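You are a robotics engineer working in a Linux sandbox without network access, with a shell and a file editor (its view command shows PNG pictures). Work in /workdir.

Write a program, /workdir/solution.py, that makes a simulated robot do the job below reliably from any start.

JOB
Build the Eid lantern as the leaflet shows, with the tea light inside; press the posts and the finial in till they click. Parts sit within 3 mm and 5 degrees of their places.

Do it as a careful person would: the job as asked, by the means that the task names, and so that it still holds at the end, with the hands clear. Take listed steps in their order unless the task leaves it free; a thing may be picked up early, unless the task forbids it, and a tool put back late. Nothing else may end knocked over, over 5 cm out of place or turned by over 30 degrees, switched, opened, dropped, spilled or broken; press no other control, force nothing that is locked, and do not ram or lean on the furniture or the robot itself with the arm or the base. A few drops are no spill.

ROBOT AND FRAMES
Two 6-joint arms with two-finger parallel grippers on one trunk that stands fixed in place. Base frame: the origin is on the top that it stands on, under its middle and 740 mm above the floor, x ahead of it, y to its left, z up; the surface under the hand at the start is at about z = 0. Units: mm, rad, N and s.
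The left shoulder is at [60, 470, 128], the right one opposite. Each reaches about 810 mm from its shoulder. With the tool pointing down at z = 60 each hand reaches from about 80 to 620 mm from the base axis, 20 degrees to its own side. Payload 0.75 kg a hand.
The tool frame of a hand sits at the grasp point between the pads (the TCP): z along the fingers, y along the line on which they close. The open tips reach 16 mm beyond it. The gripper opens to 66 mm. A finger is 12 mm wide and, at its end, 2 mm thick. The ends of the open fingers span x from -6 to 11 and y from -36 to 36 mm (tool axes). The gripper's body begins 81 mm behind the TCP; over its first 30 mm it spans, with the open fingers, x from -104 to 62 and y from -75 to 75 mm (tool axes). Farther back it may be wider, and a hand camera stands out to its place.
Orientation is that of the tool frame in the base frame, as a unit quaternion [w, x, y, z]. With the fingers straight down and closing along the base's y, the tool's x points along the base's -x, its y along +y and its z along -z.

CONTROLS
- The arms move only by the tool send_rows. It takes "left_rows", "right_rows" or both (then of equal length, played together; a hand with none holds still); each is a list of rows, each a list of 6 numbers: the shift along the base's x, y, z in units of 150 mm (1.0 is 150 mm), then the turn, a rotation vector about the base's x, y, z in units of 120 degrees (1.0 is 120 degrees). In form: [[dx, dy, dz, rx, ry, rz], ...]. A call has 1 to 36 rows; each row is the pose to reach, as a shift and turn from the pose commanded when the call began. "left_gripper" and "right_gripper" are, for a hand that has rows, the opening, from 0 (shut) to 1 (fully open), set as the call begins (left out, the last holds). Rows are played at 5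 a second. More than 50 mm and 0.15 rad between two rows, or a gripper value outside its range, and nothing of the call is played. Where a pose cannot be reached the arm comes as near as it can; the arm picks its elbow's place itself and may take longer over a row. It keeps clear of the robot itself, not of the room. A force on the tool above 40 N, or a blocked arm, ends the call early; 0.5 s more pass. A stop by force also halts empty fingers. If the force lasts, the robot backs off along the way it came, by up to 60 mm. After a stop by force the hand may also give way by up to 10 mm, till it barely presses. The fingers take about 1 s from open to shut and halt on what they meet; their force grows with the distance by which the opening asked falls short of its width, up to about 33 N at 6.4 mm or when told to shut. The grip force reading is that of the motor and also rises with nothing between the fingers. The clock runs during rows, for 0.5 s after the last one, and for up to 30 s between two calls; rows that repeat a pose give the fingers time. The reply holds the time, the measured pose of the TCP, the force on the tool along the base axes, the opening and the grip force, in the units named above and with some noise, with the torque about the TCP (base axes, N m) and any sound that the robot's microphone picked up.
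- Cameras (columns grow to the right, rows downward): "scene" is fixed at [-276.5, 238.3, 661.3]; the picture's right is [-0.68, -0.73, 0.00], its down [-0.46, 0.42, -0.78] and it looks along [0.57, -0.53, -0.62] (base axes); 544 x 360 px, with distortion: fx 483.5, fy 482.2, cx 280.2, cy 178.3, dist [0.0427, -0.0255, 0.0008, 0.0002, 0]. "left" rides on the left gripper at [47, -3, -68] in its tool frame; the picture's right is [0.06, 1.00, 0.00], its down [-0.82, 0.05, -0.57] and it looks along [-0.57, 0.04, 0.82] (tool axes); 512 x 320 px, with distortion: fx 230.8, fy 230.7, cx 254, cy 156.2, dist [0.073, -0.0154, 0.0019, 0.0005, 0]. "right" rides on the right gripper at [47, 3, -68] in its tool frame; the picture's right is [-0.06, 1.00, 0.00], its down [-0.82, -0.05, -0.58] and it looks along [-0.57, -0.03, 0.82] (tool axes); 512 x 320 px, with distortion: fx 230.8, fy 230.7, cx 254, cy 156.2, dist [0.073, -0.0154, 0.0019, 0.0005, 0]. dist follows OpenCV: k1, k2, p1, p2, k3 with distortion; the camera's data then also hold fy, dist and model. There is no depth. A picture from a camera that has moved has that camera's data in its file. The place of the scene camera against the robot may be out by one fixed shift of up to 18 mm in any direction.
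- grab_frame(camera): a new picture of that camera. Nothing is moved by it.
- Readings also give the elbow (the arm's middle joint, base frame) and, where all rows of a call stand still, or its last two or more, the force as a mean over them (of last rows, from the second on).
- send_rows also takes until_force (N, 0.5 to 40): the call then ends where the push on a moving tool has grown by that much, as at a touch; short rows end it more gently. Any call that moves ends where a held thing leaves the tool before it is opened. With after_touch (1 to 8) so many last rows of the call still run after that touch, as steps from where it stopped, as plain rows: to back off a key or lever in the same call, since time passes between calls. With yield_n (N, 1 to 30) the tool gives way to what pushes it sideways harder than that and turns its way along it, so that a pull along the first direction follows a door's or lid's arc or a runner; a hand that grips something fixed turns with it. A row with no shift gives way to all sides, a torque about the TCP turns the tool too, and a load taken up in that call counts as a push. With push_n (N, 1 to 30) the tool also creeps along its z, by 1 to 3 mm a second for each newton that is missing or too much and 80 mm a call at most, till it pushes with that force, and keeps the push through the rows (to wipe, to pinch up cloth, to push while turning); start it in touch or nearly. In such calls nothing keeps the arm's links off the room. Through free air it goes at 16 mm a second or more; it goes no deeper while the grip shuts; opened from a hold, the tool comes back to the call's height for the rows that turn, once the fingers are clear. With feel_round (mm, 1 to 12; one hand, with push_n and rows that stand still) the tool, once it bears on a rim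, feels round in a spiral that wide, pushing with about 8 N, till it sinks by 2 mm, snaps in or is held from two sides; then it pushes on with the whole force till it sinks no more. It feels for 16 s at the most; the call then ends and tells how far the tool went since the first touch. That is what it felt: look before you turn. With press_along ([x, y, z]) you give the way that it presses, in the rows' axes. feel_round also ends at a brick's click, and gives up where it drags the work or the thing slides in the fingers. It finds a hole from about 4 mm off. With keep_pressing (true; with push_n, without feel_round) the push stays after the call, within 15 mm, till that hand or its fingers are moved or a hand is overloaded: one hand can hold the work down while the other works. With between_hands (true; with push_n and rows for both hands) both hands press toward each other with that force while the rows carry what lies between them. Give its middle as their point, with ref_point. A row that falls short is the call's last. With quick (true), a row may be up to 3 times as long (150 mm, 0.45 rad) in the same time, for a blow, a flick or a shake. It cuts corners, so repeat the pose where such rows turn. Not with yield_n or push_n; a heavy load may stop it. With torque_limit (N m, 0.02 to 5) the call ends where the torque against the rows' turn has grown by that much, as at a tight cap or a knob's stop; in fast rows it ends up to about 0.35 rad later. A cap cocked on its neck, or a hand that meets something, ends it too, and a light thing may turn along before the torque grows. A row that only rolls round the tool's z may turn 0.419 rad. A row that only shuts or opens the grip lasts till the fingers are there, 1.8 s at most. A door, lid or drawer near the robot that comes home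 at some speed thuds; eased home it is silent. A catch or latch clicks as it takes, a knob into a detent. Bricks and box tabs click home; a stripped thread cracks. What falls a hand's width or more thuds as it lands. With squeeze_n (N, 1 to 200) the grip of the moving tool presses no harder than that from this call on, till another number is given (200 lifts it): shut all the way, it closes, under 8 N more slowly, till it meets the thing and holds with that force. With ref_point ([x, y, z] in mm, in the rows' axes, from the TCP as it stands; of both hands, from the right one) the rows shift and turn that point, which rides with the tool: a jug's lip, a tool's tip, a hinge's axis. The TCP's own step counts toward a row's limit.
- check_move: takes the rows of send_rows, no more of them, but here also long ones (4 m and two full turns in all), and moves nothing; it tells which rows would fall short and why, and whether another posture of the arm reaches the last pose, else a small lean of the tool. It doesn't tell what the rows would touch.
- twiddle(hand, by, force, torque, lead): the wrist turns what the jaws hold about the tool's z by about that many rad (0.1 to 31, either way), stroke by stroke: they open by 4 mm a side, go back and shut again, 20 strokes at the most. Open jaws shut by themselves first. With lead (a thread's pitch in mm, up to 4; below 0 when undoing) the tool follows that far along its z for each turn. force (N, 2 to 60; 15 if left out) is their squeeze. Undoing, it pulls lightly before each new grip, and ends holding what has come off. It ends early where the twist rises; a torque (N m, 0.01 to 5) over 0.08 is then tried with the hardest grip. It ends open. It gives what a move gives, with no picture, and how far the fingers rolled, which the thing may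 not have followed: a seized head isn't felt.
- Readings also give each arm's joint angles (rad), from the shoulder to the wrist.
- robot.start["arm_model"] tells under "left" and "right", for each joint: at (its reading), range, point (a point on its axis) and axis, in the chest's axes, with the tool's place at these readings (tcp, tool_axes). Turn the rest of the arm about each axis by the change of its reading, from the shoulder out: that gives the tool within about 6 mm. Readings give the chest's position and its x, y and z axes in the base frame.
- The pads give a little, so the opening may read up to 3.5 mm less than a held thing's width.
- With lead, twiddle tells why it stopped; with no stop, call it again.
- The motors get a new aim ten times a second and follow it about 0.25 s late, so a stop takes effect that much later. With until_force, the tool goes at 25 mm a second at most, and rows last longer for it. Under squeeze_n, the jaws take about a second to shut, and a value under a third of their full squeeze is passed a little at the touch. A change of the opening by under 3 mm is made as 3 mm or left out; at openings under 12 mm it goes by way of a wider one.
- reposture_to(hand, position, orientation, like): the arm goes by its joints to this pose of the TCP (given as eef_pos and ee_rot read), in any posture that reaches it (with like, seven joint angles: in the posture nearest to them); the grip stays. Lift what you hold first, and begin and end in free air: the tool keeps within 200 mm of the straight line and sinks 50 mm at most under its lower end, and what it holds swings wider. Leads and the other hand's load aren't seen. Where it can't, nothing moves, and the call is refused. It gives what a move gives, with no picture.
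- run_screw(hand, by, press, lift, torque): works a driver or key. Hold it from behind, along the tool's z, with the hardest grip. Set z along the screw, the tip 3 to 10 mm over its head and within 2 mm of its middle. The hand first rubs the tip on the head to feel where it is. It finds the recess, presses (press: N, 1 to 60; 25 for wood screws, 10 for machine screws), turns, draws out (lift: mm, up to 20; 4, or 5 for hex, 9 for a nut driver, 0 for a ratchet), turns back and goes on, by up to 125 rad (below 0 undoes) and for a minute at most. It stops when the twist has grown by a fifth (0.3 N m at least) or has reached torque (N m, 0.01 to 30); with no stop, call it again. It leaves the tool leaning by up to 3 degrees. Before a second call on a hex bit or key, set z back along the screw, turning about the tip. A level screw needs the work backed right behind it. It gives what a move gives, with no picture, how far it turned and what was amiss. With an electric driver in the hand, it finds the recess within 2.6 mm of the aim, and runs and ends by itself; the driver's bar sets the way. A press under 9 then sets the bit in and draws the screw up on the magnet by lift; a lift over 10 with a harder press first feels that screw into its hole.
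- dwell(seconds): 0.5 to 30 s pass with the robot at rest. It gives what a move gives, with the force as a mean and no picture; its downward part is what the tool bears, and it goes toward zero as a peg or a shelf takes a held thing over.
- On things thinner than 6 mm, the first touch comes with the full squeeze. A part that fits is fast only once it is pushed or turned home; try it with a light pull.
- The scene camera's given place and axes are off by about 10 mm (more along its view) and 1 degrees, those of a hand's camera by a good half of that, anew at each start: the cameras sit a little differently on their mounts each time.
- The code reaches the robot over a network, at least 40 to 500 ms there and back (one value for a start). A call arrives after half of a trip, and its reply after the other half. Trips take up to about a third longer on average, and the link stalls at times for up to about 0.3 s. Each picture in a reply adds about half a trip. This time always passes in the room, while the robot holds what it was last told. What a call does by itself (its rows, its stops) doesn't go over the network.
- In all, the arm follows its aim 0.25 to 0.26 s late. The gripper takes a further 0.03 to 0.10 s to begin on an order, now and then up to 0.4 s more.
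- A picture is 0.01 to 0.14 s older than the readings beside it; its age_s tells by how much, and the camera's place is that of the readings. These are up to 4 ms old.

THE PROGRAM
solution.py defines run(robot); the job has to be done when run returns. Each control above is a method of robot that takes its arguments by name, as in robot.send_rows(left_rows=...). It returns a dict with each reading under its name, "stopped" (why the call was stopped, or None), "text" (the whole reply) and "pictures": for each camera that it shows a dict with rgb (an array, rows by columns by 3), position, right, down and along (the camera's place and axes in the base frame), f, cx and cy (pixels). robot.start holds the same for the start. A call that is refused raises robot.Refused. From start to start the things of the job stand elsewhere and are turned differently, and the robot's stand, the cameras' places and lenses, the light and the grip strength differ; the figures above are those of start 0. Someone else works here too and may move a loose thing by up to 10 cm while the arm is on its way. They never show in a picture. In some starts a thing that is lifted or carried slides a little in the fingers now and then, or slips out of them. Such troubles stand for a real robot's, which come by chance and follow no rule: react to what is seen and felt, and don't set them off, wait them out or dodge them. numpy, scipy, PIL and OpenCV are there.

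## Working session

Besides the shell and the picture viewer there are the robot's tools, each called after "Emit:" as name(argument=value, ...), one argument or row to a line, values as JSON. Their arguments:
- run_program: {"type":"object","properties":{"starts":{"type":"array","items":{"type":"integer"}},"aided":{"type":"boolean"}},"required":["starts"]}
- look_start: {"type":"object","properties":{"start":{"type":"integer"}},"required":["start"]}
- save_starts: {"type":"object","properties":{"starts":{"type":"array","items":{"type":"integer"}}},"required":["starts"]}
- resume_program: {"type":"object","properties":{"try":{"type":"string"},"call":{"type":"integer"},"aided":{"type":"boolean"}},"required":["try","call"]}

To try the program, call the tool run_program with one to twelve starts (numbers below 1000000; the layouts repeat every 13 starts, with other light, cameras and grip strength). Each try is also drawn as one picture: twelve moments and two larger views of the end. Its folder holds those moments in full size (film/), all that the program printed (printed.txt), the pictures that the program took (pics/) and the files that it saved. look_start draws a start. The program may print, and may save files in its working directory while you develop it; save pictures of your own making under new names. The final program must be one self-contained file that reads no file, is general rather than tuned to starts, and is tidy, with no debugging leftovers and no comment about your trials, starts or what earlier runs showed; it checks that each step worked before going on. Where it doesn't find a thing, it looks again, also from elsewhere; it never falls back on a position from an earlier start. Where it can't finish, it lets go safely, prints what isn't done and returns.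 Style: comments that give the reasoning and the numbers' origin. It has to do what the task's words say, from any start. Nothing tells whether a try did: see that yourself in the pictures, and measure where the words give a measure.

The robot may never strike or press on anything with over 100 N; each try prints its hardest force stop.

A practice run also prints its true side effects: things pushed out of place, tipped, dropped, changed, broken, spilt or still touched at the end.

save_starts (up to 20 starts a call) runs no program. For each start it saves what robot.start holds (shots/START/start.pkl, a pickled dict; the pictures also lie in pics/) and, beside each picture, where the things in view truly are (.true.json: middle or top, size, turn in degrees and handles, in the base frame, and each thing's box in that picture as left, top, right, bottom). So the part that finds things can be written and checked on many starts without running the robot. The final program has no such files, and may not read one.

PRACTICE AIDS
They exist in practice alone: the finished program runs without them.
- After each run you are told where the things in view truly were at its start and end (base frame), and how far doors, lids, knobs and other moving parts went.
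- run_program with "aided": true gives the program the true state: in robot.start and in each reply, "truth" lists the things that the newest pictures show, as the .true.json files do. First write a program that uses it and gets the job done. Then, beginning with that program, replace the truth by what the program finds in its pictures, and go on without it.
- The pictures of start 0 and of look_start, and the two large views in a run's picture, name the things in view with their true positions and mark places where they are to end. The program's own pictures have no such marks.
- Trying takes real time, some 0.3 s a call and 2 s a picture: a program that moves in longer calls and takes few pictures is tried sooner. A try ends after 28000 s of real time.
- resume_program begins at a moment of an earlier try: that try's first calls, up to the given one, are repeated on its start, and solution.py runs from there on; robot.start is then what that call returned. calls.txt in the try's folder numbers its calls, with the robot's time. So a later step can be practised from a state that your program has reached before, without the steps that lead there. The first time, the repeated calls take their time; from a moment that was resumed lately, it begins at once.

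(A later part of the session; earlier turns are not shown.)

```bash
cd /workdir && sed -n 1,520p solution.py
```

```text
"""Builds the Eid lantern with the right arm, in the leaflet's order: four posts into the base, the tea light,
the purple panels, the green ones, the roof, and the finial with its crescent parallel to the green panels.

The arm's readings are out by millimetres and degrees, and the parts have about a millimetre of play. So the
hand's camera leads: edge models of the parts are fitted to its pictures, and one filter learns from them
where the things are, how the held part sits in the fingers, and what the arm's errors are. The base stays
where it stands, and the left arm only gets out of the way.
"""
import contextlib
import itertools
import re

import cv2
import numpy as np
from scipy.spatial import ConvexHull
from scipy.spatial.transform import Rotation


# ---------------------------------------------------------------- rigid motions (4 x 4, mm and rad)

X, Y, Z = np.eye(3)
DEG = np.pi / 180
QUARTERS = np.arange(4) * 90 * DEG
HALVES = QUARTERS[::2]
ALL_ROUND = np.arange(24) * 15 * DEG


def pose(R=None, p=(0, 0, 0)):
    T = np.eye(4)
    if R is not None:
        T[:3, :3] = R
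    T[:3, 3] = p
    return T


def shift(x=0.0, y=0.0, z=0.0):
    return pose(p=(x, y, z))


def turn(rotvec):
    return pose(cv2.Rodrigues(np.array(rotvec, float))[0])


def flat(x, y, yaw, z=0.0):
    """An upright pose."""
    return shift(x, y, z) @ turn(Z * yaw)


def nudge(v):
    """The pose for six numbers: a shift and a rotation vector."""
    return pose(turn(v[3:6])[:3, :3], v[:3])


def six(T):
    return np.r_[T[:3, 3], Rotation.from_matrix(T[:3, :3]).as_rotvec()]


def inv(T):
    return pose(T[:3, :3].T, -T[:3, :3].T @ T[:3, 3])


def apply(T, points):
    return np.asarray(points, float) @ T[:3, :3].T + T[:3, 3]


def unit(v):
    return v / np.maximum(np.linalg.norm(v, axis=-1, keepdims=True), 1e-12)


def wrap(angle, period=2 * np.pi):
    return (angle + period / 2) % period - period / 2


def yaw_of(T):
    return np.arctan2(T[1, 0] - T[0, 1], T[0, 0] + T[1, 1])


def tilt_of(T):
    return np.arccos(np.clip(T[2, 2], -1, 1))


def gap(A, B):
    """The shift and the rotation vector, in the outer frame's axes, that take pose A to pose B."""
    return np.r_[B[:3, 3] - A[:3, 3], Rotation.from_matrix(B[:3, :3] @ A[:3, :3].T).as_rotvec()]


def moved(T, v):
    """The reverse of gap()."""
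    return pose(turn(v[3:])[:3, :3] @ T[:3, :3], T[:3, 3] + v[:3])


# ---------------------------------------------------------------- pictures and colours

# Colours as (log R/G, log B/G) in a picture balanced on the table top, with how far they stray
# between light and shade. Hue survives shading far better than brightness does.
TABLE_HUE = np.array([0.10, -0.215])
COLOURS = {
    "table": (TABLE_HUE, (0.06, 0.06)),
    "gold": ((0.25, -0.85), (0.13, 0.27)),
    "green": ((-0.52, -0.20), (0.20, 0.16)),
    "purple": ((0.42, 0.70), (0.20, 0.28)),
    "felt": ((-0.07, 0.13), (0.07, 0.11)),
    "wood": ((0.25, -0.33), (0.10, 0.15)),
    "white": ((0.01, -0.04), (0.045, 0.075)),
    "card": ((0.06, -0.13), (0.10, 0.14)),
    "black": ((0.01, -0.02), (0.15, 0.2)),
    "any": ((0.0, 0.0), (1e3, 1e3)),
}
COLOUR_NAMES = list(COLOURS)
ANY, BLACK, CARD = (COLOUR_NAMES.index(n) for n in ("any", "black", "card"))
HUE_MEAN = np.array([COLOURS[n][0] for n in COLOUR_NAMES])
HUE_SPREAD = np.array([COLOURS[n][1] for n in COLOUR_NAMES])


def hue(rgb):
    """Log colour ratios; the offset of 4 grey levels keeps the grain of dark pixels from ruling."""
    logs = np.log(rgb + 4.0)
    return np.stack([logs[..., 0] - logs[..., 1], logs[..., 2] - logs[..., 1]], -1)


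def likeness(rgb, colour):
    """0 to 1: how well pixels fit a colour (an index, or an array of them that broadcasts)."""
    like = np.exp(-0.5 * (((hue(rgb) - HUE_MEAN[colour]) / HUE_SPREAD[colour]) ** 2).sum(-1))
    dark, light = np.clip((95 - rgb.max(-1)) / 35, 0, 1), np.clip((rgb.max(-1) - 40) / 30, 0, 1)
    return like * np.where(colour == BLACK, dark, np.where(colour == CARD, light, 1))


def table_gains(pictures):
    """Channel gains that give the table top, the commonest bright warm hue, its standard colour."""
    pixels = np.vstack([cv2.blur(rgb, (5, 5))[:110:3, ::3].reshape(-1, 3) for rgb in pictures]).astype(float)
    hues = hue(pixels)
    near = (pixels[:, 1] > 80) & (np.abs(hues - TABLE_HUE) < (0.17, 0.15)).all(1)
    if near.sum() < 200:
        return np.ones(3)
    centre = np.median(hues[near], 0)
    for _ in range(6):
        inner = near & (np.abs(hues - centre) < 0.06).all(1)
        if inner.sum() > 50:
            centre = hues[inner].mean(0)
    red, blue = np.exp(TABLE_HUE - centre)
    return np.array([red, 1, blue]) * np.clip(150 / np.median(pixels[near, 1]), 0.7, 1.4)


class Picture:
    """One picture with its lens. `read` is the camera's pose as the robot gives it."""

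    def __init__(self, data, gains=1.0):
        self.rgb = (data["rgb"] * gains).astype(np.float32)
        self.size = np.array(self.rgb.shape[1::-1])
        self.focal = np.array([data["f"], data.get("fy", data["f"])])
        self.centre = np.array([data["cx"], data["cy"]])
        self.dist = np.array(data.get("dist", np.zeros(5)), float)
        axes = np.array([data["right"], data["down"], data["along"]]).T
        self.read = pose(Rotation.from_matrix(axes).as_matrix(), data["position"])
        self._maps = {}

    def project(self, points):
        """Camera-frame points to pixels. Far outside the view the lens polynomial is held still."""
        xy = points[..., :2] / np.maximum(points[..., 2:], 1.0)
        x, y = xy[..., 0], xy[..., 1]
        r2 = np.minimum(x * x + y * y, 2.5)
        k1, k2, p1, p2, k3 = self.dist
        radial = 1 + r2 * (k1 + r2 * (k2 + r2 * k3))
        xs, ys = np.clip(x, -2, 2), np.clip(y, -2, 2)
        bent = np.stack([x * radial + 2 * p1 * xs * ys + p2 * (r2 + 2 * xs * xs),
                         y * radial + p1 * (r2 + 2 * ys * ys) + 2 * p2 * xs * ys], -1)
        return bent * self.focal + self.centre

    def rays(self, pixels):
        """Pixels to camera-frame directions with z = 1."""
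        K = np.array([[self.focal[0], 0, self.centre[0]], [0, self.focal[1], self.centre[1]], [0, 0, 1]])
        xy = cv2.undistortPoints(np.array(pixels, float).reshape(-1, 1, 2), K, self.dist)[:, 0]
        return np.c_[xy, np.ones(len(xy))]

    def inside(self, pixels, margin=0):
        return ((pixels >= margin) & (pixels <= self.size - 1 - margin)).all(-1)

    def sample(self, pixels, image=None):
        image = self.rgb if image is None else image
        grid = pixels.reshape(pixels.shape[0], -1, 2).astype(np.float32)
        out = cv2.remap(image, grid, None, cv2.INTER_LINEAR, borderMode=cv2.BORDER_REPLICATE)
        return out.reshape(pixels.shape[:-1] + image.shape[2:])

    def map(self, colour):
        """The likeness of every pixel to a named colour."""
        if colour not in self._maps:
            smooth = cv2.GaussianBlur(self.rgb, (0, 0), 0.8)
            # Grey has the hue of white, but is darker than the table (150) even where white is shaded.
            bright = np.clip((smooth[..., 1] - 80) / 50, 0, 1) if colour == "white" else 1
            self._maps[colour] = (bright * likeness(smooth, COLOUR_NAMES.index(colour))).astype(np.float32)
        return self._maps[colour]


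# ---------------------------------------------------------------- shapes: edges to look for, solids that hide

class Shape:
    """A rigid thing. Each edge has two sides, each a face's (normal, way across the face, colour).

    `rest` is how it lies on a level top, and it looks the same when turned there by `repeats`. By colours
    alone that can be mistaken for any of `mixups`. Its edges are looked at every `step` px, and it counts
    as seen where `least_share` of them are."""

    def __init__(self, least_share=0.5, step=3.0):
        self.least_share, self.step = least_share, step
        self.edges, self.solids, self.corners, self.patches = [], [], np.zeros((0, 3)), []
        self.rest, self.repeats, self.mixups = np.eye(4), 2 * np.pi, []
        self._table = self._cloud = None

    def solid(self, points):
        """A convex block that hides what lies behind it."""
        points = np.array(points, float)
        self.solids.append((np.unique(ConvexHull(points).equations.round(4), axis=0), points))
        self.corners = np.vstack([self.corners, points])
        return self

    def mesh(self, faces, creases=False):
        """Edges from (corners, colour) faces, anticlockwise from outside. An edge between two faces of one
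        colour counts only as an outline, unless it is sharp and `creases` says that shading shows it."""
        sides = {}
        for corners, colour in faces:
            corners = np.array(corners, float)
            normal = unit(np.cross(corners - corners[0], np.roll(corners, -1, 0) - corners[0]).sum(0))
            for a, b in zip(corners, np.roll(corners, -1, 0)):
                key = tuple(sorted([tuple(a.round(3)), tuple(b.round(3))]))
                way = unit(np.cross(normal, b - a))
                sides.setdefault(key, []).append((normal, way * ((corners - a) @ way).max(), colour))
        for (a, b), both in sides.items():
            if len(both) == 2 and a != b:
                shaded = creases and both[0][0] @ both[1][0] < 0.85
                self.edges.append((a, b, both[0], both[1], shaded or both[0][2] != both[1][2]))
        return self

    def stack(self, rings, colours, hides=True, creases=False):
        """A body through rings of corners, from the bottom up. `colours` names the bottom, each band
        and the top; a bottom or top named None is left open, so that its rim is not looked for."""
        rings = [np.array(r, float) for r in rings]
        faces = [(rings[0][::-1], colours[0]), (rings[-1], colours[-1])]
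        for low, high, colour in zip(rings, rings[1:], colours[1:]):
            n = len(low)
            faces += [([low[i], low[(i + 1) % n], high[(i + 1) % n], high[i]], colour) for i in range(n)]
            if hides and abs(high - low)[:, 2].max() > 0:
                self.solid(np.vstack([low, high]))
        return self.mesh([f for f in faces if f[1]], creases)

    def line(self, a, b, normal, way, colour, other="any"):
        """A border on a flat face: `colour` lies on the side that `way` points to."""
        normal, way = np.array(normal, float), 10 * unit(np.array(way, float))
        self.edges.append((a, b, (normal, way, colour), (normal, -way, other), True))
        return self

    def patch(self, colour, points, weight=1.0):
        """Level points that show this colour from above as it rests; with a weight below 0, that do not."""
        self.patches.append((colour, np.array(points, float), weight))
        return self

    def lying(self, repeats, rest=None, mixups=()):
        self.repeats, self.rest, self.mixups = repeats, self.rest if rest is None else rest, list(mixups)
        return self

    def table(self):
        if self._table is None:
            t = {"a": [e[0] for e in self.edges], "b": [e[1] for e in self.edges],
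                 "normal": [(e[2][0], e[3][0]) for e in self.edges],
                 "way": [(e[2][1], e[3][1]) for e in self.edges],
                 "colour": [[COLOUR_NAMES.index(side[2]) for side in e[2:4]] for e in self.edges],
                 "crease": [e[4] for e in self.edges]}
            self._table = {k: np.array(v) for k, v in t.items()}
        return self._table

    def cloud(self):
        """Points some 7 mm apart on all edges and level tops, which stand for the shape as an obstacle."""
        if self._cloud is None:
            points = [border(e[:2], 7) for e in self.edges]
            for planes, corners in self.solids:
                (x0, y0, _), (x1, y1, z) = corners.min(0), corners.max(0)
                top = np.array([(x, y, z) for x in np.arange(x0, x1, 7) for y in np.arange(y0, y1, 7)])
                points.append(top[(top @ planes[:, :3].T + planes[:, 3]).max(1) < 0.1])
            points = np.vstack(points)
            self._cloud = points[np.unique(np.round(points / 4), axis=0, return_index=True)[1]]
        return self._cloud

    def distance(self, points):
        """How near points (own frame) come to the solids; too little near corners, never too much."""
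        return min((points @ planes[:, :3].T + planes[:, 3]).max(1).min(initial=99) for planes, _ in self.solids)

    def hides(self, eye, points, margin):
        """Which points (own frame) lie behind this shape, grown by `margin` mm, as seen from `eye`."""
        hidden = np.zeros(len(points), bool)
        ray = points - eye
        for planes, _ in self.solids:
            height = planes[:, :3] @ eye + planes[:, 3] - margin
            rate = ray @ planes[:, :3].T
            t = -height / np.where(np.abs(rate) < 1e-9, 1e-9, rate)
            enter = np.where(rate < 0, t, 0).max(1)
            hidden |= enter < np.where(rate >= 0, t, 1).min(1).clip(max=1)
        return hidden


def square(half, z, half_y=None, at=(0, 0)):
    half_y = half if half_y is None else half_y
    return [(at[0] + sx * half, at[1] + sy * half_y, z) for sx, sy in ((-1, -1), (1, -1), (1, 1), (-1, 1))]


def circle(radius, z, n=24):
    angles = np.arange(n) * 2 * np.pi / n
    radius *= 1 + (1 - np.cos(np.pi / n)) / 2  # corners outside by as much as the flats are inside
    return np.c_[radius * np.cos(angles), radius * np.sin(angles), np.full(n, float(z))]


def border(corners, step=9.0):
    """Points along the sides of a polygon."""
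    corners = np.array(corners, float)
    return np.vstack([np.linspace(a, b, int(np.linalg.norm(b - a) / step) + 1, endpoint=False)
                      for a, b in zip(corners, np.roll(corners, -1, 0))])


class Marks:
    """Points on the edges of one shape that show in one picture."""

    def __init__(self, picture, shape, T, others):
        t = shape.table()
        eye = inv(T)[:3, 3]
        sight = unit(eye - (t["a"] + t["b"]) / 2)
        facing = np.einsum("ejk,ek->ej", t["normal"], sight)
        shows = facing > 0
        both = shows.all(1)
        edge = np.flatnonzero(shows.any(1) & (~both | t["crease"]))
        ends = picture.project(apply(T, np.stack([t["a"][edge], t["b"][edge]])))
        count = np.clip(np.linalg.norm(ends[1] - ends[0], axis=1) / shape.step + 0.5, 1, 70).astype(int)
        # Only a card's corners tell where it is within its own plane, so each of them counts six times.
        corner = (t["colour"][edge] == CARD).all(1)
        along = [[0.5] * 6 if c else (np.arange(n) + 0.5) / n for n, c in zip(count, corner)]
        edge, along = np.repeat(edge, [len(a) for a in along]), np.concatenate(along or [[]])[:, None]
        side = np.where(both, 0, shows[:, 1])[edge]
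        points = t["a"][edge] * (1 - along) + t["b"][edge] * along
        seen = apply(T, points)
        pixel = picture.project(seen)
        tangent = unit(picture.project(apply(T, points + 0.1 * unit(t["b"] - t["a"])[edge])) - pixel)
        normal = tangent[:, ::-1] * (1, -1)
        widths = [((picture.project(apply(T, points + 0.01 * t["way"][edge, k])) - pixel) * normal).sum(1) * 100
                  for k in (side, 1 - side)]
        normal *= np.where(widths[0] > 0, -1, 1)[:, None]
        keep = (seen[:, 2] > 15) & picture.inside(pixel, 3) & ~shape.hides(eye, points, -0.25)
        # An edge is left out within 3 px of a nearer thing, whose own outline would be taken for it.
        for other, U in others:
            if keep.any():
                to_other = inv(U)
                depth = max(np.linalg.norm(apply(U, other.corners), axis=1).min(), 40)
                nearer = seen[keep] - 4 * unit(seen[keep])
                keep[keep] = ~other.hides(to_other[:3, 3], apply(to_other, nearer), 3 * depth / picture.focal[0])
        inner, outer = t["colour"][edge, side], np.where(both[edge], t["colour"][edge, 1], ANY)
        # A side's colour is taken 2 px from the edge, but in the middle of a card's narrow rim (in half
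        # pixels). The face of a card that is seen edge-on has no colour of its own to go by.
        depth = [np.where(c == CARD, np.abs(w).round().clip(2, 4), 4) for c, w in zip((inner, outer), widths)]
        if (t["colour"] == CARD).any():
            inner, outer = (np.where((c != CARD) & (np.abs(w) < 9), ANY, c) for c, w in zip((inner, outer), widths))
            keep &= (inner != ANY) | (outer != ANY)
        self.picture, self.points, self.pixel = picture, points[keep], pixel[keep]
        self.normal, self.inner, self.outer = normal[keep], inner[keep], outer[keep]
        self.depth = [d[keep, None].astype(int) for d in depth]

    def search(self, reach):
        """Along each mark's normal, rate every half pixel as a step from its inner to its outer colour."""
        self.steps = np.arange(-reach - 2, reach + 2.01, 0.5)
        if not len(self.points):
            self.rating = self.peak = np.zeros((0, len(self.steps) - 8))
            self.steps = self.steps[4:-4]
            return self
        line = self.pixel[:, None] + self.steps[None, :, None] * self.normal[:, None]
        aside = (self.normal[:, ::-1] * (1, -1))[:, None]
        profile = sum(self.picture.sample(line + k * aside) for k in (-1, 0, 1)) / 3
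        slope = np.linalg.norm(profile[:, 3:] + profile[:, 2:-1] - profile[:, 1:-2] - profile[:, :-3], axis=2)
        slope = (slope[:, 1:] + slope[:, :-1]) / 4
        before, here, after = slope[:, 1:-3], slope[:, 2:-2], slope[:, 3:-1]
        rows, at = np.arange(len(profile))[:, None], np.arange(4, profile.shape[1] - 4)
        near, far = profile[rows, at - self.depth[0]], profile[rows, at + self.depth[1]]
        inner, outer = self.inner[:, None], self.outer[:, None]
        # One of the rims that meet in a card's corner may lie in deep shade.
        sides = np.array([likeness(near, inner), likeness(far, outer)])
        fits = np.where((inner == CARD) & (outer == CARD), sides.max(0), np.sqrt(sides.prod(0)))
        ends = np.where(inner == ANY, likeness(near, outer), likeness(far, inner))
        ends = np.where(inner == outer, 1, 1 - np.where(inner == CARD, 0.6, 0.8) * ends)
        self.steps = self.steps[4:-4]
        # 8 grey levels per pixel is well above the grain and below the faintest real edge.
        self.rating = here ** 2 / (here ** 2 + 8.0 ** 2) * fits * ends * self.picture.inside(line[:, 4:-4], 2)
        self.rating *= (here >= before) & (here > after)
        self.peak = self.steps + 0.25 * (after - before) / np.maximum(2 * here - before - after, 1e-6)
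        return self

    def offsets(self, T):
        return ((self.picture.project(apply(T, self.points)) - self.pixel) * self.normal).sum(1)

    def choose(self, T, width):
        """For each mark the best rated step near where pose T puts it: how far off it is, and its weight."""
        if not len(self.points):
            return np.zeros(0), np.zeros(0)
        miss = self.peak - self.offsets(T)[:, None]
        weight = self.rating / (1 + (miss / width) ** 2) ** 2
        best = np.arange(len(miss)), weight.argmax(1)
        return miss[best], weight[best]


class Fit:
    """Moves parameters till the edges of shapes lie on the edges in pictures.

    `scene(x)` lists (picture, shape, pose in the camera's frame, whether to fit it); things in one
    picture hide each other. `cov` says how far the parameters may lie from 0. Each item's edges are
    sought as far off as that allows, `reach` px at the most, and then ever nearer. After the fit,
    `count[i]` is the number of item i's marks, `found[i]` the share of them with a matching edge, and
    `quality[i]` a finer measure, from 0 to 1, of how strong those edges are and how well they are met.
    """

    PIXEL_SIGMA = 0.6  # generous, since the errors of neighbouring marks are not independent

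    def __init__(self, scene, cov, start=None, reach=20.0):
        self.x = np.zeros(len(cov)) if start is None else np.array(start, float)
        self.items, stiff = scene(self.x), np.linalg.inv(cov)
        deltas = np.minimum(np.diag(cov) ** 0.5 * 0.01, 1e-3)
        for last_round in range(9, -1, -1):
            self.marks = {i: Marks(pic, shape, T, [(o[1], o[2]) for j, o in enumerate(self.items)
                                                   if j != i and o[0] is pic and o[1].solids])
                          for i, (pic, shape, T, wanted) in enumerate(self.items) if wanted}
            slopes = self._slopes(scene, deltas)
            doubts = {i: np.sqrt(((s @ cov) * s).sum(1).max(initial=0)) for i, s in slopes.items()}
            reaches = {i: np.ceil(np.clip(3 * doubt, 2, reach)) for i, doubt in doubts.items()}
            for i, m in self.marks.items():
                m.search(reaches[i])
            slopes = np.vstack(list(slopes.values()))
            sigma = np.concatenate([np.full(len(m.points), max(self.PIXEL_SIGMA, 0.15 * reaches[i]))
                                    for i, m in self.marks.items()])
            for narrowing in (0.8, 0.6, 0.45, 0.35):
                chosen = [m.choose(self.items[i][2], max(narrowing * reaches[i], 0.8)) for i, m in self.marks.items()]
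                miss, weight = (np.concatenate(c) for c in zip(*chosen))
                weighted = slopes.T * weight / sigma ** 2
                self.cov = np.linalg.inv(weighted @ slopes + stiff)
                self.x = self.x + self.cov @ (weighted @ miss - stiff @ self.x)
                self.items = scene(self.x)
            if max(reaches.values()) <= 2 or not last_round:
                break
            reach = max(np.floor(0.55 * max(reaches.values())), 2)
        self.surprise = np.sqrt(self.x @ stiff @ self.x)
        self.count = {i: len(m.points) for i, m in self.marks.items()}
        self.found = {i: (m.choose(self.items[i][2], 1.5)[1] > 0.15).sum() / max(self.count[i], 1)
                      for i, m in self.marks.items()}
        self.quality = {i: m.choose(self.items[i][2], 0.7)[1].sum() / max(self.count[i], 1)
                        for i, m in self.marks.items()}

    def _slopes(self, scene, deltas):
        """For each item, how far its marks move across their edges for a unit of each parameter."""
        now = {i: m.offsets(self.items[i][2]) for i, m in self.marks.items()}
        slopes = {i: np.zeros((len(offsets), len(deltas))) for i, offsets in now.items()}
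        for k, delta in enumerate(np.diag(deltas)):
            items = scene(self.x + delta)
            for i, m in self.marks.items():
                if np.abs(items[i][2] - self.items[i][2]).max() > 1e-11:
                    slopes[i][:, k] = (m.offsets(items[i][2]) - now[i]) / deltas[k]
        return slopes


# ---------------------------------------------------------------- the things (mm, measured in close-up pictures)

def finger_shape(side):
    """One finger in the tool frame, with its tip's inner face on y = 0: a wedge and its wide root."""
    def points(*p):
        return np.array(p, float) * (1, side, 1)
    near, far, outer = points((9.1, -0.2, 12.9), (-0.8, -0.2, 12.9), (9.1, 1.6, 12.9))
    outer_back, far_back = points((18.6, 22.6, -35), (-18.3, 4.7, -35))
    shape = Shape().line(outer, outer_back, (1, 0, -0.3), -side * Y, "black")
    shape.line(far, far_back, (0, -side, -0.3), X, "black").line(near, far, (0, -side, -0.3), -Z, "black")
    shape.solid(points((9, 0, 12.8), (-0.7, 0, 12.8), (9, 1.5, 12.8), (-0.7, 1.5, 12.8),
                       (19.5, 5.3, -40), (19.5, 24.6, -40), (-30, 8.3, -68), (-30, 34, -68)))
    return shape.solid(points(*[(x, y, z) for x, z in ((19.5, -40), (25, -44), (27, -54), (22, -66), (0, -66))
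                                for y in (6, 27)]))


FINGERS = [(side, finger_shape(side)) for side in (1, -1)]
FINGERTIP = np.array([4.2, 0, 12.9])
# The gripper's body as the task gives it, a wider part behind it up to the wrist, and the camera.
HAND = (Shape().solid(square(83, -81, 75, (-21, 0)) + square(83, -111, 75, (-21, 0)))
        .solid(square(90, -111, 80, (-20, 0)) + square(60, -230, 60))
        .solid(square(25, -52, 25, (50, 0)) + square(25, -111, 25, (50, 0))))


def fingers_in(picture, camera_in_tool, opening, wanted=False):
    return [(picture, shape, inv(camera_in_tool) @ shift(y=side * opening / 2), wanted) for side, shape in FINGERS]


def find_mount(pictures, nominal):
    """The camera's true place on the hand, from the outline of the fully open fingers.

    A fit that begins too far off settles on each finger's long edge alone, which is 55 % of the outline. So it
    is begun from ever farther places (mm, camera axes) till both fingers are met all round."""
    def scene(x):
        return [item for p in pictures for item in fingers_in(p, nominal @ nudge(x), 66.0, True)]
    cov = np.diag(np.square([4, 4, 9] + [0.5 * DEG] * 3))
    places = itertools.product((0, -7, 7), (0, -6, 6, -12, 12), (0, -12, 12, -24, 24))
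    for place in sorted(places, key=lambda p: np.linalg.norm(np.divide(p, (4, 4, 9)))):
        fit = Fit(scene, cov, [*place, 0, 0, 0], 30)
        if np.reshape(list(fit.found.values()), (-1, len(FINGERS))).mean(0).min() > 0.75:
            return nominal @ nudge(fit.x)
    raise Trouble("the hand's camera does not show the fingers")


BASE_TOP, BOARD_TOP = 18.0, 8.0
SOCKETS = [shift(42 * sx, 42 * sy, BASE_TOP) for sx, sy in ((1, 1), (1, -1), (-1, 1), (-1, -1))]
POST_LENGTH, PEG_LENGTH = 100.0, 12.0
POST_TOP = BASE_TOP + POST_LENGTH
PANEL_WIDTH, PANEL_HEIGHT, PANEL_THICKNESS = 75.0, 97.0, 2.0
TEA_LIGHT_HEIGHT, OVERTURNED, RING_HEIGHT = 16.0, 132.5, 4.0
COLLAR_TOP, EAVE_DEPTH, FINIAL_PEG, CRESCENT_MIDDLE = 62.0, 7.0, 9.8, 28.0
RACK_DEPTH = 13.0
RACK_POSTS = [shift(x, y, 21) for y in (-40, -95) for x in (28, -28)]
RACK_PANELS = [shift(0, y, 8) for y in (12, 46, 80, 114)]


def base_shape():
    shape = Shape().stack([square(57, 0), square(57, BASE_TOP)], [None, "green", "green"])
    for socket in SOCKETS:
        mouth = apply(socket, square(7.1, 0))
        for a, b in zip(mouth, np.roll(mouth, -1, 0)):
```

```bash
cd /workdir && sed -n 521,1020p solution.py
```

```text
            shape.line(a, b, Z, np.cross(unit(b - a), Z), "green")
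    top = BASE_TOP + RING_HEIGHT
    ring = [circle(23.1, BASE_TOP), circle(23.1, top), circle(19.8, top), circle(19.8, BASE_TOP)]
    shape.stack(ring, [None, "gold", "gold", "gold", None], hides=False)
    shape.patch("green", np.vstack([border(square(52, BASE_TOP)), circle(31, BASE_TOP)]))
    shape.patch("green", border(square(66, BASE_TOP / 2)), -1)
    return shape.patch("gold", circle(21.5, top), 0.7).patch("gold", circle(8, top), -0.5).lying(90 * DEG)


def post_shape():
    """16 mm square with a groove 3 wide and 4 deep in each face, on a wooden peg; the origin is at its shoulder."""
    face = np.array([(7.9, -7.9, 0), (7.9, -1.5, 0), (4, -1.5, 0), (4, 1.5, 0), (7.9, 1.5, 0)])
    outline = np.vstack([apply(turn(Z * k * np.pi / 2), face) for k in range(4)])
    shape = Shape(0.65).stack([outline, outline + POST_LENGTH * Z], ["gold"] * 3, hides=False)
    for half, at in [(4, (0, 0))] + [(3.2, (4.7 * sx, 4.7 * sy)) for sx in (1, -1) for sy in (1, -1)]:
        shape.solid(square(half, 0, at=at) + square(half, POST_LENGTH, at=at))
    shape.patch("gold", [(x, y, 25) for x in range(-30, 31, 5) for y in (-4, 0, 4)]).lying(np.pi)
    return shape.stack([square(6, -PEG_LENGTH), square(6, 0)], ["wood", "wood", None])


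def rack_shape():
    """A felt board with two wooden blocks, one for the posts and one for the panels."""
    shape = Shape().stack([square(62.5, z, 135) for z in (0, 7.7)], [None, "wood", "felt"])
    blocks = [(44.8, (0, -67.5)), (63.9, (0, 63))]
    for half, at in blocks:
        shape.stack([square(45.9, z, half, at) for z in (7.7, 21)], ["wood"] * 3)
    shape.patch("felt", np.vstack([border(square(55, 7.7, 129)), border(square(40, 7.7, 8, (0, -122)))]))
    shape.patch("felt", border(square(71, 4, 143)), -1)
    shape.patch("felt", np.vstack([border(square(36, 21, half - 9, at)) for half, at in blocks]), -1)
    return shape.patch("gold", np.vstack([apply(at, square(4, 50)) for at in RACK_POSTS]), 0.3)


def board_shape():
    """The felt board on which the small parts came, with a wooden holder."""
    shape = Shape(0.4).stack([square(75, z, 115) for z in (0, BOARD_TOP)], [None, "wood", "felt"])
    shape.stack([square(17.5, z, at=(40, -85)) for z in (BOARD_TOP, 20)], ["wood"] * 3)
    shape.patch("felt", border(square(69, BOARD_TOP, 109))).patch("felt", border(square(83, 4, 123)), -1)
    return shape.patch("felt", border(square(10, 20, at=(40, -85))), -0.3)


def panel_shape(colour):
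    """Printed on both faces (x across, z up from its foot), with white cut edges."""
    low, high = (square(PANEL_WIDTH / 2, z, PANEL_THICKNESS / 2) for z in (0, PANEL_HEIGHT))
    walls = [([low[i], low[(i + 1) % 4], high[(i + 1) % 4], high[i]], ("card" if i % 2 else colour))
             for i in range(4)]
    return Shape(0.3, 7.0).mesh(walls + [(low[::-1], "card"), (high, "card")], True).solid(low + high)


def tipped(degrees):
    """The tea light's pose when it is tilted so far about x, with its middle over the origin and its rim on z = 0."""
    T = turn(X * degrees * DEG) @ shift(z=-TEA_LIGHT_HEIGHT / 2)
    return shift(z=19 * T[2, 1] + abs(T[2, 3])) @ T


def tea_light_shape():
    top = TEA_LIGHT_HEIGHT
    shape = Shape().stack([circle(19, 0), circle(19, top)], ["white"] * 3, creases=True)
    flame = [circle(r, z, 12) for r, z in ((2.5, top), (4.4, 22), (4.2, 27), (0.7, 35.7))]
    shape.stack(flame, [None, "gold", "gold", "gold", None])
    shape.patch("white", np.vstack([circle(11, top), circle(15, top)])).patch("white", circle(29, top / 2), -1)
    # After a fall it may also lie on its wall, or on its rim and its flame's tip.
    fallen = [turn(Z * a) @ tipped(degrees) for degrees in (90, OVERTURNED) for a in ALL_ROUND[::3]]
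    return shape.patch("gold", circle(1.5, 25, 4), 0.3).lying(0, None, fallen)


def roof_shape():
    """A green pyramid with a gold collar round the finial's hole. Its gold eave fits over the posts
    like a lid, with 1.5 mm of play."""
    shape = Shape().stack([square(57, 0), square(57, 11), square(53.1, 11), square(15.5, 42.5)],
                          [None, "gold", "gold", "green", None], creases=True)
    collar = [circle(14.1, 42.5), circle(14.1, COLLAR_TOP), circle(4.2, COLLAR_TOP), circle(4.2, 52)]
    shape.stack(collar, ["green", "gold", "gold", "any", None], hides=False, creases=True)
    shape.solid(np.vstack(collar[:2]))
    shape.patch("gold", circle(9, COLLAR_TOP)).patch("gold", border(square(55, 11)), 0.5)
    return shape.patch("green", border(square(46, 17))).patch("green", border(square(64, 11)), -1).lying(90 * DEG)


def finial_shape():
    """A round-tipped peg under a barrel, and on it a crescent in the x-z plane; the origin is at its shoulder."""
    profile = ((1.5, -9.8), (3.2, -8.4), (4, -6), (4, 0), (9, 0), (9, 13.5), (3, 16.5))
    shape = Shape(0.45).stack([circle(r, z, 20) for r, z in profile], ["gold"] * 7 + [None])
    outer = [(11.7 * np.sin(a), CRESCENT_MIDDLE - 11.7 * np.cos(a)) for a in np.linspace(-126, 126, 17) * DEG]
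    inner = [(9 * np.sin(a), 32.8 - 9 * np.cos(a)) for a in np.linspace(-103, 103, 17) * DEG]
    # Each ring is one cut across the crescent, from horn to horn.
    cuts = [[(xo, -1.5, zo), (xo, 1.5, zo), (xi, 1.5, zi), (xi, -1.5, zi)] for (xo, zo), (xi, zi) in zip(outer, inner)]
    shape.stack(cuts, ["gold"] * 18)
    # It lies with its crescent level, toward +x and 2 degrees down.
    shape.patch("gold", [(x, y, 13) for x in (2, 7, 12) for y in (-5, 0, 5)] + [(19, y, 10) for y in (-4, 0, 4)])
    shape.patch("gold", [(x, y, 10) for x in (-5, 24, 29) for y in ((0,) if x < 0 else (-9.5, 9.5))], 0.3)
    shape.patch("gold", border(square(32, 8, 18, (12, 0))), -1.5)
    level = pose(np.array([Y, Z, X]).T, (0, 0, 9.4))
    # After a fall the crescent may also stand on its rim, 6 degrees up.
    rest, on_rim = level @ turn(X * 2 * DEG), level @ turn(X * -6 * DEG) @ turn(Z * 90 * DEG)
    about_face = flat(22, 0, np.pi)
    return shape.lying(2 * np.pi, rest, [about_face @ rest, on_rim, about_face @ on_rim])


BASE, POST, RACK, TEA_LIGHT = base_shape(), post_shape(), rack_shape(), tea_light_shape()
BOARD, ROOF, FINIAL = board_shape(), roof_shape(), finial_shape()
PANELS = {colour: panel_shape(colour) for colour in ("purple", "green")}


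# ---------------------------------------------------------------- the arm

class Trouble(Exception):
    """A step did not work; the text says what was seen or felt."""


class Lost(Exception):
    """A part has left the fingers, or is not seen where it was put."""


    """A thing is not found from any view, so there is no use in trying on."""


def about_z(angle):
    c, s = np.cos(angle), np.sin(angle)
    return np.array([[c, -s, 0], [s, c, 0], [0, 0, 1]])


def about_y(angle):
    c, s = np.cos(angle), np.sin(angle)
    return np.array([[c, 0, s], [0, 1, 0], [-s, 0, c]])


def aimed(heading, lean=0.0, roll=0.0):
    """Fingers down, the camera looking toward `heading`; `lean` swings the tips that way, `roll` sideways."""
    return pose(about_z(heading)) @ turn(X * roll) @ pose(about_y(np.pi - lean))


def eased(rows):
    """Shares of a way for about that many full-speed rows, starting and ending gently."""
    n = int(np.ceil(rows))
    weights = np.ones(max(n, 1)) if n < 3 else np.r_[0.3, 0.7, np.ones(n - 2), 0.7, 0.3]
    return np.cumsum(weights) / weights.sum()


class Arm:
    """One arm: waist, shoulder, elbow, forearm roll, wrist pitch and wrist roll, all 0 when it points up.

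    Poses handed in and out are true ones: the readings corrected by `errors`, which the pictures teach.
    """

    # A joint comes to rest off its aim by droop and by friction against the way it came, each with a
    # part that grows with the joint's load. These are first guesses (rad); every free move refines them.
    LAG = np.array([[0, -6, 0, 0], [3, 3, 13, -13], [0, 0, 9, -7], [-1, -2, 0, 0], [2, -3, 0, 0], [0, -4, 0, 0]]) * 1e-3
    LAG_SPREAD = np.array([3, 3, 5, 4]) * 1e-3
    LAG_SCATTER = 2.5e-3
    # N m per rad, from pressing on the table.
    STIFFNESS = np.array([43, 265, 227, 78, 37, 10.4])
    # Joint zero errors (6), sag of joints 2 to 5 under their load (4), the hand's seat (6).
    ERROR_SPREAD = np.r_[0.2 * DEG, [1.5 * DEG] * 2, [3 * DEG] * 3, [0.6 * DEG] * 4, 1.5, 1.5, 2.5, [0.3 * DEG] * 3]

    def __init__(self, robot, side):
        self.robot, self.side = robot, side
        model = robot.start["arm_model"][side]
        _, shoulder, _, elbow, _, wrist, _ = np.array(model["point"])
        self.shoulder = shoulder + robot.start["chest position"]
        self.upper, self.fore = np.linalg.norm(elbow - shoulder), np.linalg.norm(wrist - elbow)
        self.hand = np.linalg.norm(model["tcp"] - wrist)
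        outward = unit((wrist - shoulder) * (1, 1, 0))
        self.crook = np.arctan2((elbow - shoulder) @ outward, (elbow - shoulder)[2]) - model["at"][1]
        # Kept 0.08 rad off the stops, and off the straight elbow, where the arm loses its way out.
        self.limits = np.delete(model["range"], 2, 0) + (0.08, -0.08)
        self.limits[2, 0] = 0.5
        self.errors = np.zeros(len(self.ERROR_SPREAD))
        self.lag, self.lag_cov = self.LAG.copy(), np.tile(np.diag(self.LAG_SPREAD ** 2), (6, 1, 1))
        self.way = np.zeros(6)
        self._take(robot.start)
        self.aim = self.q.copy()
        self.gains, self.mount, self._mounts = 1.0, None, []
        self.clicks, self.stopped, self.holding, self.adrift = 0, None, 0, True

    # ---- kinematics

    def frames(self, q):
        """The read pose of the tool, the joints' axes and a point on each."""
        waist = about_z(q[0])
        elbow = self.shoulder + waist @ about_y(q[1] + self.crook)[:, 2] * self.upper
        forearm = waist @ about_y(q[1] + q[2])
        wrist = elbow + forearm[:, 2] * self.fore
        rolled = forearm @ about_z(q[3])
        R = rolled @ about_y(q[4]) @ about_z(q[5])
        axes = np.array([Z, waist[:, 1], waist[:, 1], forearm[:, 2], rolled[:, 1], R[:, 2]])
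        points = np.array([self.shoulder, self.shoulder, elbow, wrist, wrist, wrist])
        return pose(R, wrist + R[:, 2] * self.hand), axes, points

    def load(self, q):
        """The weight's torque on each joint, as the lever of the hand's middle over 300 mm."""
        T, axes, points = self.frames(q)
        arms = T[:3, 3] - 100 * T[:3, 2] - points
        return (axes[:, 1] * arms[:, 0] - axes[:, 0] * arms[:, 1]) / 300 * (0, 1, 1, 1, 1, 0)

    def inverse(self, T):
        """The joints for a read pose, with the wrist bent the way that it is; None if out of reach."""
        x, y, z = T[:3, 3] - T[:3, 2] * self.hand - self.shoulder
        span, a, b = np.linalg.norm((x, y, z)), self.upper, self.fore
        if not abs(a - b) < span < a + b:
            return None
        waist, slant = np.arctan2(y, x), np.arctan2(np.hypot(x, y), z)
        shoulder = slant - np.arccos((a * a + span * span - b * b) / (2 * a * span)) - self.crook
        forearm = slant + np.arccos((b * b + span * span - a * a) / (2 * b * span))
        W = (about_z(waist) @ about_y(forearm)).T @ T[:3, :3]
        s = np.copysign(1, self.posture[5])
        return np.array([waist, shoulder, forearm - shoulder, np.arctan2(s * W[1, 2], s * W[0, 2]),
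                         s * tilt_of(W), np.arctan2(s * W[2, 1], -s * W[2, 0])])

    def tool(self, q=None, errors=None):
        """The true pose of the tool."""
        q, errors = self.q if q is None else q, self.errors if errors is None else errors
        return self.frames(q + errors[:6] + np.r_[0, errors[6:10], 0] * self.load(q))[0] @ nudge(errors[10:])

    def joints_for(self, T, near=None):
        """The readings at which the tool is truly at T; None if the arm can't get there."""
        q = self.q if near is None else near
        for _ in range(4):
            q = self.inverse(T @ inv(self.tool(q)) @ self.frames(q)[0])
            if q is None:
                return None
        # With the wrist nearly straight, its two rolling joints would have to swing wildly.
        return q if ((q > self.limits[:, 0]) & (q < self.limits[:, 1])).all() and abs(q[4]) > 0.3 else None

    # ---- moving

    def _take(self, reply):
        w, x, y, z = reply[self.side + "_ee_rot"]
        self.read = pose(Rotation.from_quat([x, y, z, w]).as_matrix(), reply[self.side + "_eef_pos"])
        self.posture = [float(angle) for angle in reply[self.side + "_joint angles"]]
        self.q = self.inverse(self.read)
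        self.opening = reply[self.side + "_opening"]
        self.force = np.array(reply.get(self.side + "_mean force", reply[self.side + "_ft_force"]))

    def wake(self):
        """Rows count from the commanded pose, which is unknown at the start and after a stop. One small
        absolute move, in free air, makes it known. Where that is refused, the lag learns the offset."""
        T = shift(z=10) @ self.read
        if self.adrift and self.inverse(T) is not None:
            x, y, z, w = Rotation.from_matrix(T[:3, :3]).as_quat()
            with contextlib.suppress(self.robot.Refused):
                self._take(self.robot.reposture_to(hand=self.side, position=T[:3, 3].tolist(),
                                                   orientation=[w, x, y, z], like=self.posture))
                self.aim, self.way = self.inverse(T), np.zeros(6)
        self.adrift = False

    def _rows(self, aims):
        begin, units = self.frames(self.aim)[0], np.repeat([150, 120 * DEG], 3)
        return {self.side + "_rows": [(gap(begin, self.frames(aim)[0]) / units).tolist() for aim in aims]}

    def balks(self, path, passing=0):
        """Whether the robot says that it would fall short on a way of joints, after the first `passing` of them."""
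        aims = [q - self.lag_at(q, np.zeros(6)) for q in path]
        try:
            short = self.robot.check_move(**self._rows(aims))["text"].partition("(")[0]
        except self.robot.Refused:
            return False
        return any(int(row) > passing for row in re.findall(r"\d+", short))

    def send(self, aims, opening=None, **options):
        """Play joint aims as rows. Returns False if the robot ended the call early."""
        if opening is not None:
            options[self.side + "_gripper"] = float(np.clip(opening / 66, 0, 1))
            self.holding = 0
        aims = self._filled(aims)
        for first in range(0, len(aims), 36):
            chunk = aims[first:first + 36]
            try:
                reply = self.robot.send_rows(**self._rows(chunk), **options)
            except self.robot.Refused as refusal:
                raise Trouble(f"a move was refused ({refusal})")
            self._take(reply)
            heard = reply["text"].partition("heard")[2]
            self.clicks += heard.count("snap") + heard.count("click") - heard.count("pop")
            self.stopped, self.aim = reply["stopped"], np.array(chunk[-1])
            if "out of reach" in reply["text"]:
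                self.stopped = self.stopped or "out of reach"
            if self.stopped:
                self.aim, self.way, self.adrift = self.q.copy(), np.zeros(6), True
            if self.opening < self.holding / 3:
                self.holding = 0
                raise Lost("the part has left the fingers")
            if self.stopped:
                return False
        return True

    def _filled(self, aims):
        """Put rows in between where two aims are farther apart than a row may be (50 mm, 0.15 rad)."""
        rows, last = [], self.aim
        for aim in aims:
            step = gap(self.frames(last)[0], self.frames(aim)[0])
            shares = np.linalg.norm(step[:3]) / 46, np.linalg.norm(step[3:]) / 0.14, abs(aim - last).max() / 0.2
            n = int(max(shares)) + 1
            rows += [last + (aim - last) * k / n for k in range(1, n + 1)]
            last = aim
        return rows

    def _terms(self, q, way):
        load = self.load(q)
        return np.c_[np.ones(6), way, load, way * abs(load)]

    def lag_at(self, q, way):
        return (self.lag * self._terms(q, way)).sum(1)

    def follow(self, path, opening=None, free=True):
        """Lead the joints through `path`, each aim ahead by what that joint needs in its direction."""
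        aims, last, way, run = [], self.q, self.way.copy(), np.zeros(6)
        for q in path:
            # A joint is turned round only for 1.5 mrad or more; less is lost in the scatter.
            going = (np.abs(q - last) > 1.5e-3) | ((q - last) * way > 0)
            now = np.where(going, np.sign(q - last), way)
            run = np.where(now == way, run, 0) + going * np.abs(q - last)
            way, last = now, np.where(going, q, last)
            aims.append(last - self.lag_at(last, way))
        self.way = way
        if not self.send(aims + aims[-1:], opening):
            return False
        terms = self._terms(self.q, way)
        surprise = self.q - self.aim - self.lag_at(self.q, way)
        for j in np.flatnonzero((run > 0.015) & (np.abs(surprise) < 0.02) & (free and not self.adrift)):
            gain = self.lag_cov[j] @ terms[j] / (terms[j] @ self.lag_cov[j] @ terms[j] + self.LAG_SCATTER ** 2)
            self.lag[j] += gain * surprise[j]
            self.lag_cov[j] += 0.002 * np.diag(self.LAG_SPREAD ** 2) - np.outer(gain, terms[j] @ self.lag_cov[j])
        return True

    def arc_to(self, goal, speed=45.0, start=None):
        """The joints along a way to the joints `goal`, all turning at once, at up to `speed` mm a row."""
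        start = self.q if start is None else start
        probe = [self.frames(start + (goal - start) * s)[0] for s in np.linspace(0, 1, 9)]
        steps = np.array([gap(a, b) for a, b in zip(probe, probe[1:])])
        shifts, turns = np.linalg.norm(steps[:, :3], axis=1), np.linalg.norm(steps[:, 3:], axis=1)
        return [start + (goal - start) * s for s in eased(8 * max(shifts.max() / speed, turns.max() / 0.135))]

    def line_to(self, T, speed=20.0, start=None):
        """The joints along a straight way to T; None if the arm can't keep to it."""
        path = [self.q if start is None else start]
        here = self.tool(path[0])
        step = gap(here, T)
        for s in eased(max(np.linalg.norm(step[:3]) / speed, np.linalg.norm(step[3:]) / 0.1)):
            path.append(self.joints_for(moved(here, step * s), path[-1]))
            if path[-1] is None:
                return None
        return path[1:]

    def straight(self, T, speed=20.0, opening=None, free=True):
        path = self.line_to(T, speed)
        if path is None:
            raise Trouble(f"the hand cannot reach {T[:3, 3].round()}")
        return self.follow(path, opening, free)

    def inch(self, down, aside=(0, 0), rows=1):
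        """A small step down, and as far aside as shoulder and elbow can go without turning round.

        Turns of the commanded pose arrive in lumps of about 10 mrad and a joint that turns round is
        uncertain by a millimetre, while a plain shift with loaded joints is followed to 0.4 mm."""
        command = self.frames(self.aim)[0]
        outward = about_z(self.q[0])[:, 0]
        across = np.cross(Z, outward)
        aside = np.r_[aside, 0]

        def change(step):
            return self.inverse(shift(*step) @ command) - self.aim
        sinking, reaching = change(-Z * down)[1:3], change(outward * (aside @ outward))[1:3]
        share = min([1.0] + [-0.9 * s / r for s, r in zip(sinking, reaching) if s * r < 0])
        step = -Z * down + outward * (aside @ outward) * share
        sideways = aside @ across
        if abs(sideways) > 0.25:
            way = self.way.copy()
            way[0] = np.sign(sideways)
            slack = abs(self.q - self.aim - self.lag_at(self.q, way))[0] if way[0] != self.way[0] else 0
            radius = (command[:3, 3] - self.shoulder) @ outward
            step, self.way = step + across * (sideways + 0.8 * way[0] * slack * radius), way
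        return self.send([self.aim + change(step * k / rows) for k in range(1, rows + 1)] + [self.aim + change(step)])

    def funnel(self, point, goal, step=3.0, give=2.5):
        """Sink till `point` (tool frame) is at `goal`, steering on the way; returns whether it got there.

        Free steps come out a quarter short at worst, and their force varies by 3 N. So it counts as held up
        once the force has grown by 7 N, or by 2 N with the steps short by `give` mm more."""
        missing, behind, least = goal - apply(self.tool(), point), 0, self.force[2]
        for _ in range(int(-missing[2] / (0.75 * step)) + 5):
            down = min(step, -missing[2])
            if down < 0.6:
                return True
            if not self.inch(down, 0.9 * missing[:2], 1 + int(down / 5)):
                break
            before, missing = missing[2], goal - apply(self.tool(), point)
            behind, least = max(behind + 0.75 * down - (missing[2] - before), 0), min(least, self.force[2])
            if self.force[2] - least > (2 if behind > give else 7):
                break
        return False

    def push(self, point, newtons):
        """Press straight down through `point` (tool frame). A shift of the command would also push
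        sideways, so each joint is aimed past its reading by just the torque that the force needs."""
        _, axes, points = self.frames(self.q)
        torque = np.cross(axes, apply(self.read, point) - points) @ (-Z * newtons) / 1000
        self.way = np.where(np.abs(torque) > 0.05 * newtons, np.sign(torque), 0)
        aim = self.q - self.lag_at(self.q, self.way) + torque / self.STIFFNESS
        return self.send([(self.aim + aim) / 2, aim, aim, aim])

    def relax(self, ramp=2):
        """Take the force off without moving: each aim goes to the middle of its joint's slack."""
        self.way = np.zeros(6)
        aim = self.q - self.lag_at(self.q, self.way)
        return self.send(list(np.linspace(self.aim, aim, ramp + 1)[1:]) + [aim])

    def grip(self, opening):
        """The fingers take a second from open to shut, and may begin half a second late."""
        self.send([self.aim] * (3 + int(5 * abs(opening - self.opening) / 66)), opening)
        self.holding = 0 if opening else self.opening

    # ---- seeing

    def look(self):
        """A picture from this hand, with the joints at which it was taken."""
        picture = Picture(self.robot.grab_frame(camera=self.side)["pictures"][self.side], self.gains)
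        # The camera's pose is given with more digits than the tool's, so it tells the joints better.
        self._mounts.append(six(inv(self.read) @ picture.read))
        self.nominal_mount = nudge(np.mean(self._mounts, 0))
        self.q = picture.q = self.inverse(picture.read @ inv(self.nominal_mount))
        picture.opening = self.opening
        return picture

    def camera(self, picture, errors=None):
        return self.tool(picture.q, errors) @ self.mount


# ---------------------------------------------------------------- where things are

class Thing:
    """A shape with its pose on what carries it: the table (None), another thing, or the arm."""

    def __init__(self, name, shape, slot):
        self.name, self.shape, self.slot = name, shape, slot
        self.pose, self.on = None, None

    def root(self):
        return self.on.root() if isinstance(self.on, Thing) else self


class World:
    """The things' poses and the arm's errors, with one covariance for all (an extended Kalman filter).

    Every picture so improves both, and most of all the place of a held part against its target."""

    def __init__(self, arm):
        self.arm, self.things = arm, []
        self.cov = np.diag(arm.ERROR_SPREAD ** 2)
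        self.last_q = arm.q

    def add(self, name, shape):
        thing = Thing(name, shape, len(self.cov) + np.arange(6))
        self.cov = np.pad(self.cov, (0, 6))
        self.things.append(thing)
        return thing

    def put(self, thing, T, spread, on=None):
        """Start afresh with a thing."""
        thing.pose, thing.on = T, on
        self.cov[thing.slot] = 0
        self.cov[:, thing.slot] = 0
        self.doubt(thing, spread)

    def doubt(self, thing, spread):
        """Let a thing have shifted and turned by so much: a held one in the tool's frame, any other in
        its own. If that lies on its side, its y is taken to be up, however it has rolled."""
        effect, axes = np.eye(6), thing.pose[:3, :3]
        if thing.on is self.arm:
            effect[:3, 3:] = np.cross(np.eye(3), thing.pose[:3, 3]).T
        else:
            lying = np.array([np.cross(Z, axes[:, 2]), Z, axes[:, 2]]).T
            effect[:3, :3] = effect[3:, 3:] = axes if abs(axes[2, 2]) > 0.5 else lying
        self.cov[np.ix_(thing.slot, thing.slot)] += effect * np.square(spread) @ effect.T

    def where(self, thing):
        carrier = np.eye(4) if thing.on is None else self.arm.tool() if thing.on is self.arm else self.where(thing.on)
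        return carrier @ thing.pose

    def known(self, thing):
        return thing.pose is not None and (thing.on in (None, self.arm) or self.known(thing.on))

    def fit(self, pictures, wanted, reach=20.0):
        """Fit the wanted things to some pictures, changing nothing yet."""
        arm = self.arm
        free = list(dict.fromkeys(list(wanted) + [t.root() for t in wanted]))
        shown = list(wanted) + [t for t in self.things if self.known(t) and t not in wanted]
        slots = np.concatenate([np.arange(len(arm.errors))] + [t.slot for t in free])
        part = {t: slice(len(arm.errors) + 6 * k, len(arm.errors) + 6 * k + 6) for k, t in enumerate(free)}
        fingers = {picture: fingers_in(picture, arm.mount, picture.opening) for picture in pictures}

        def items(picture, x):
            to_camera = {arm: inv(arm.mount), None: inv(arm.camera(picture, arm.errors + x[:len(arm.errors)]))}

            def place(t):
                if t not in to_camera:
                    to_camera[t] = place(t.on) @ (moved(t.pose, x[part[t]]) if t in part else t.pose)
                return to_camera[t]
            return [(picture, t.shape, place(t), t in wanted) for t in shown] + fingers[picture]

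        # What the error model leaves out grows with the way that the joints have come since the last fit.
```

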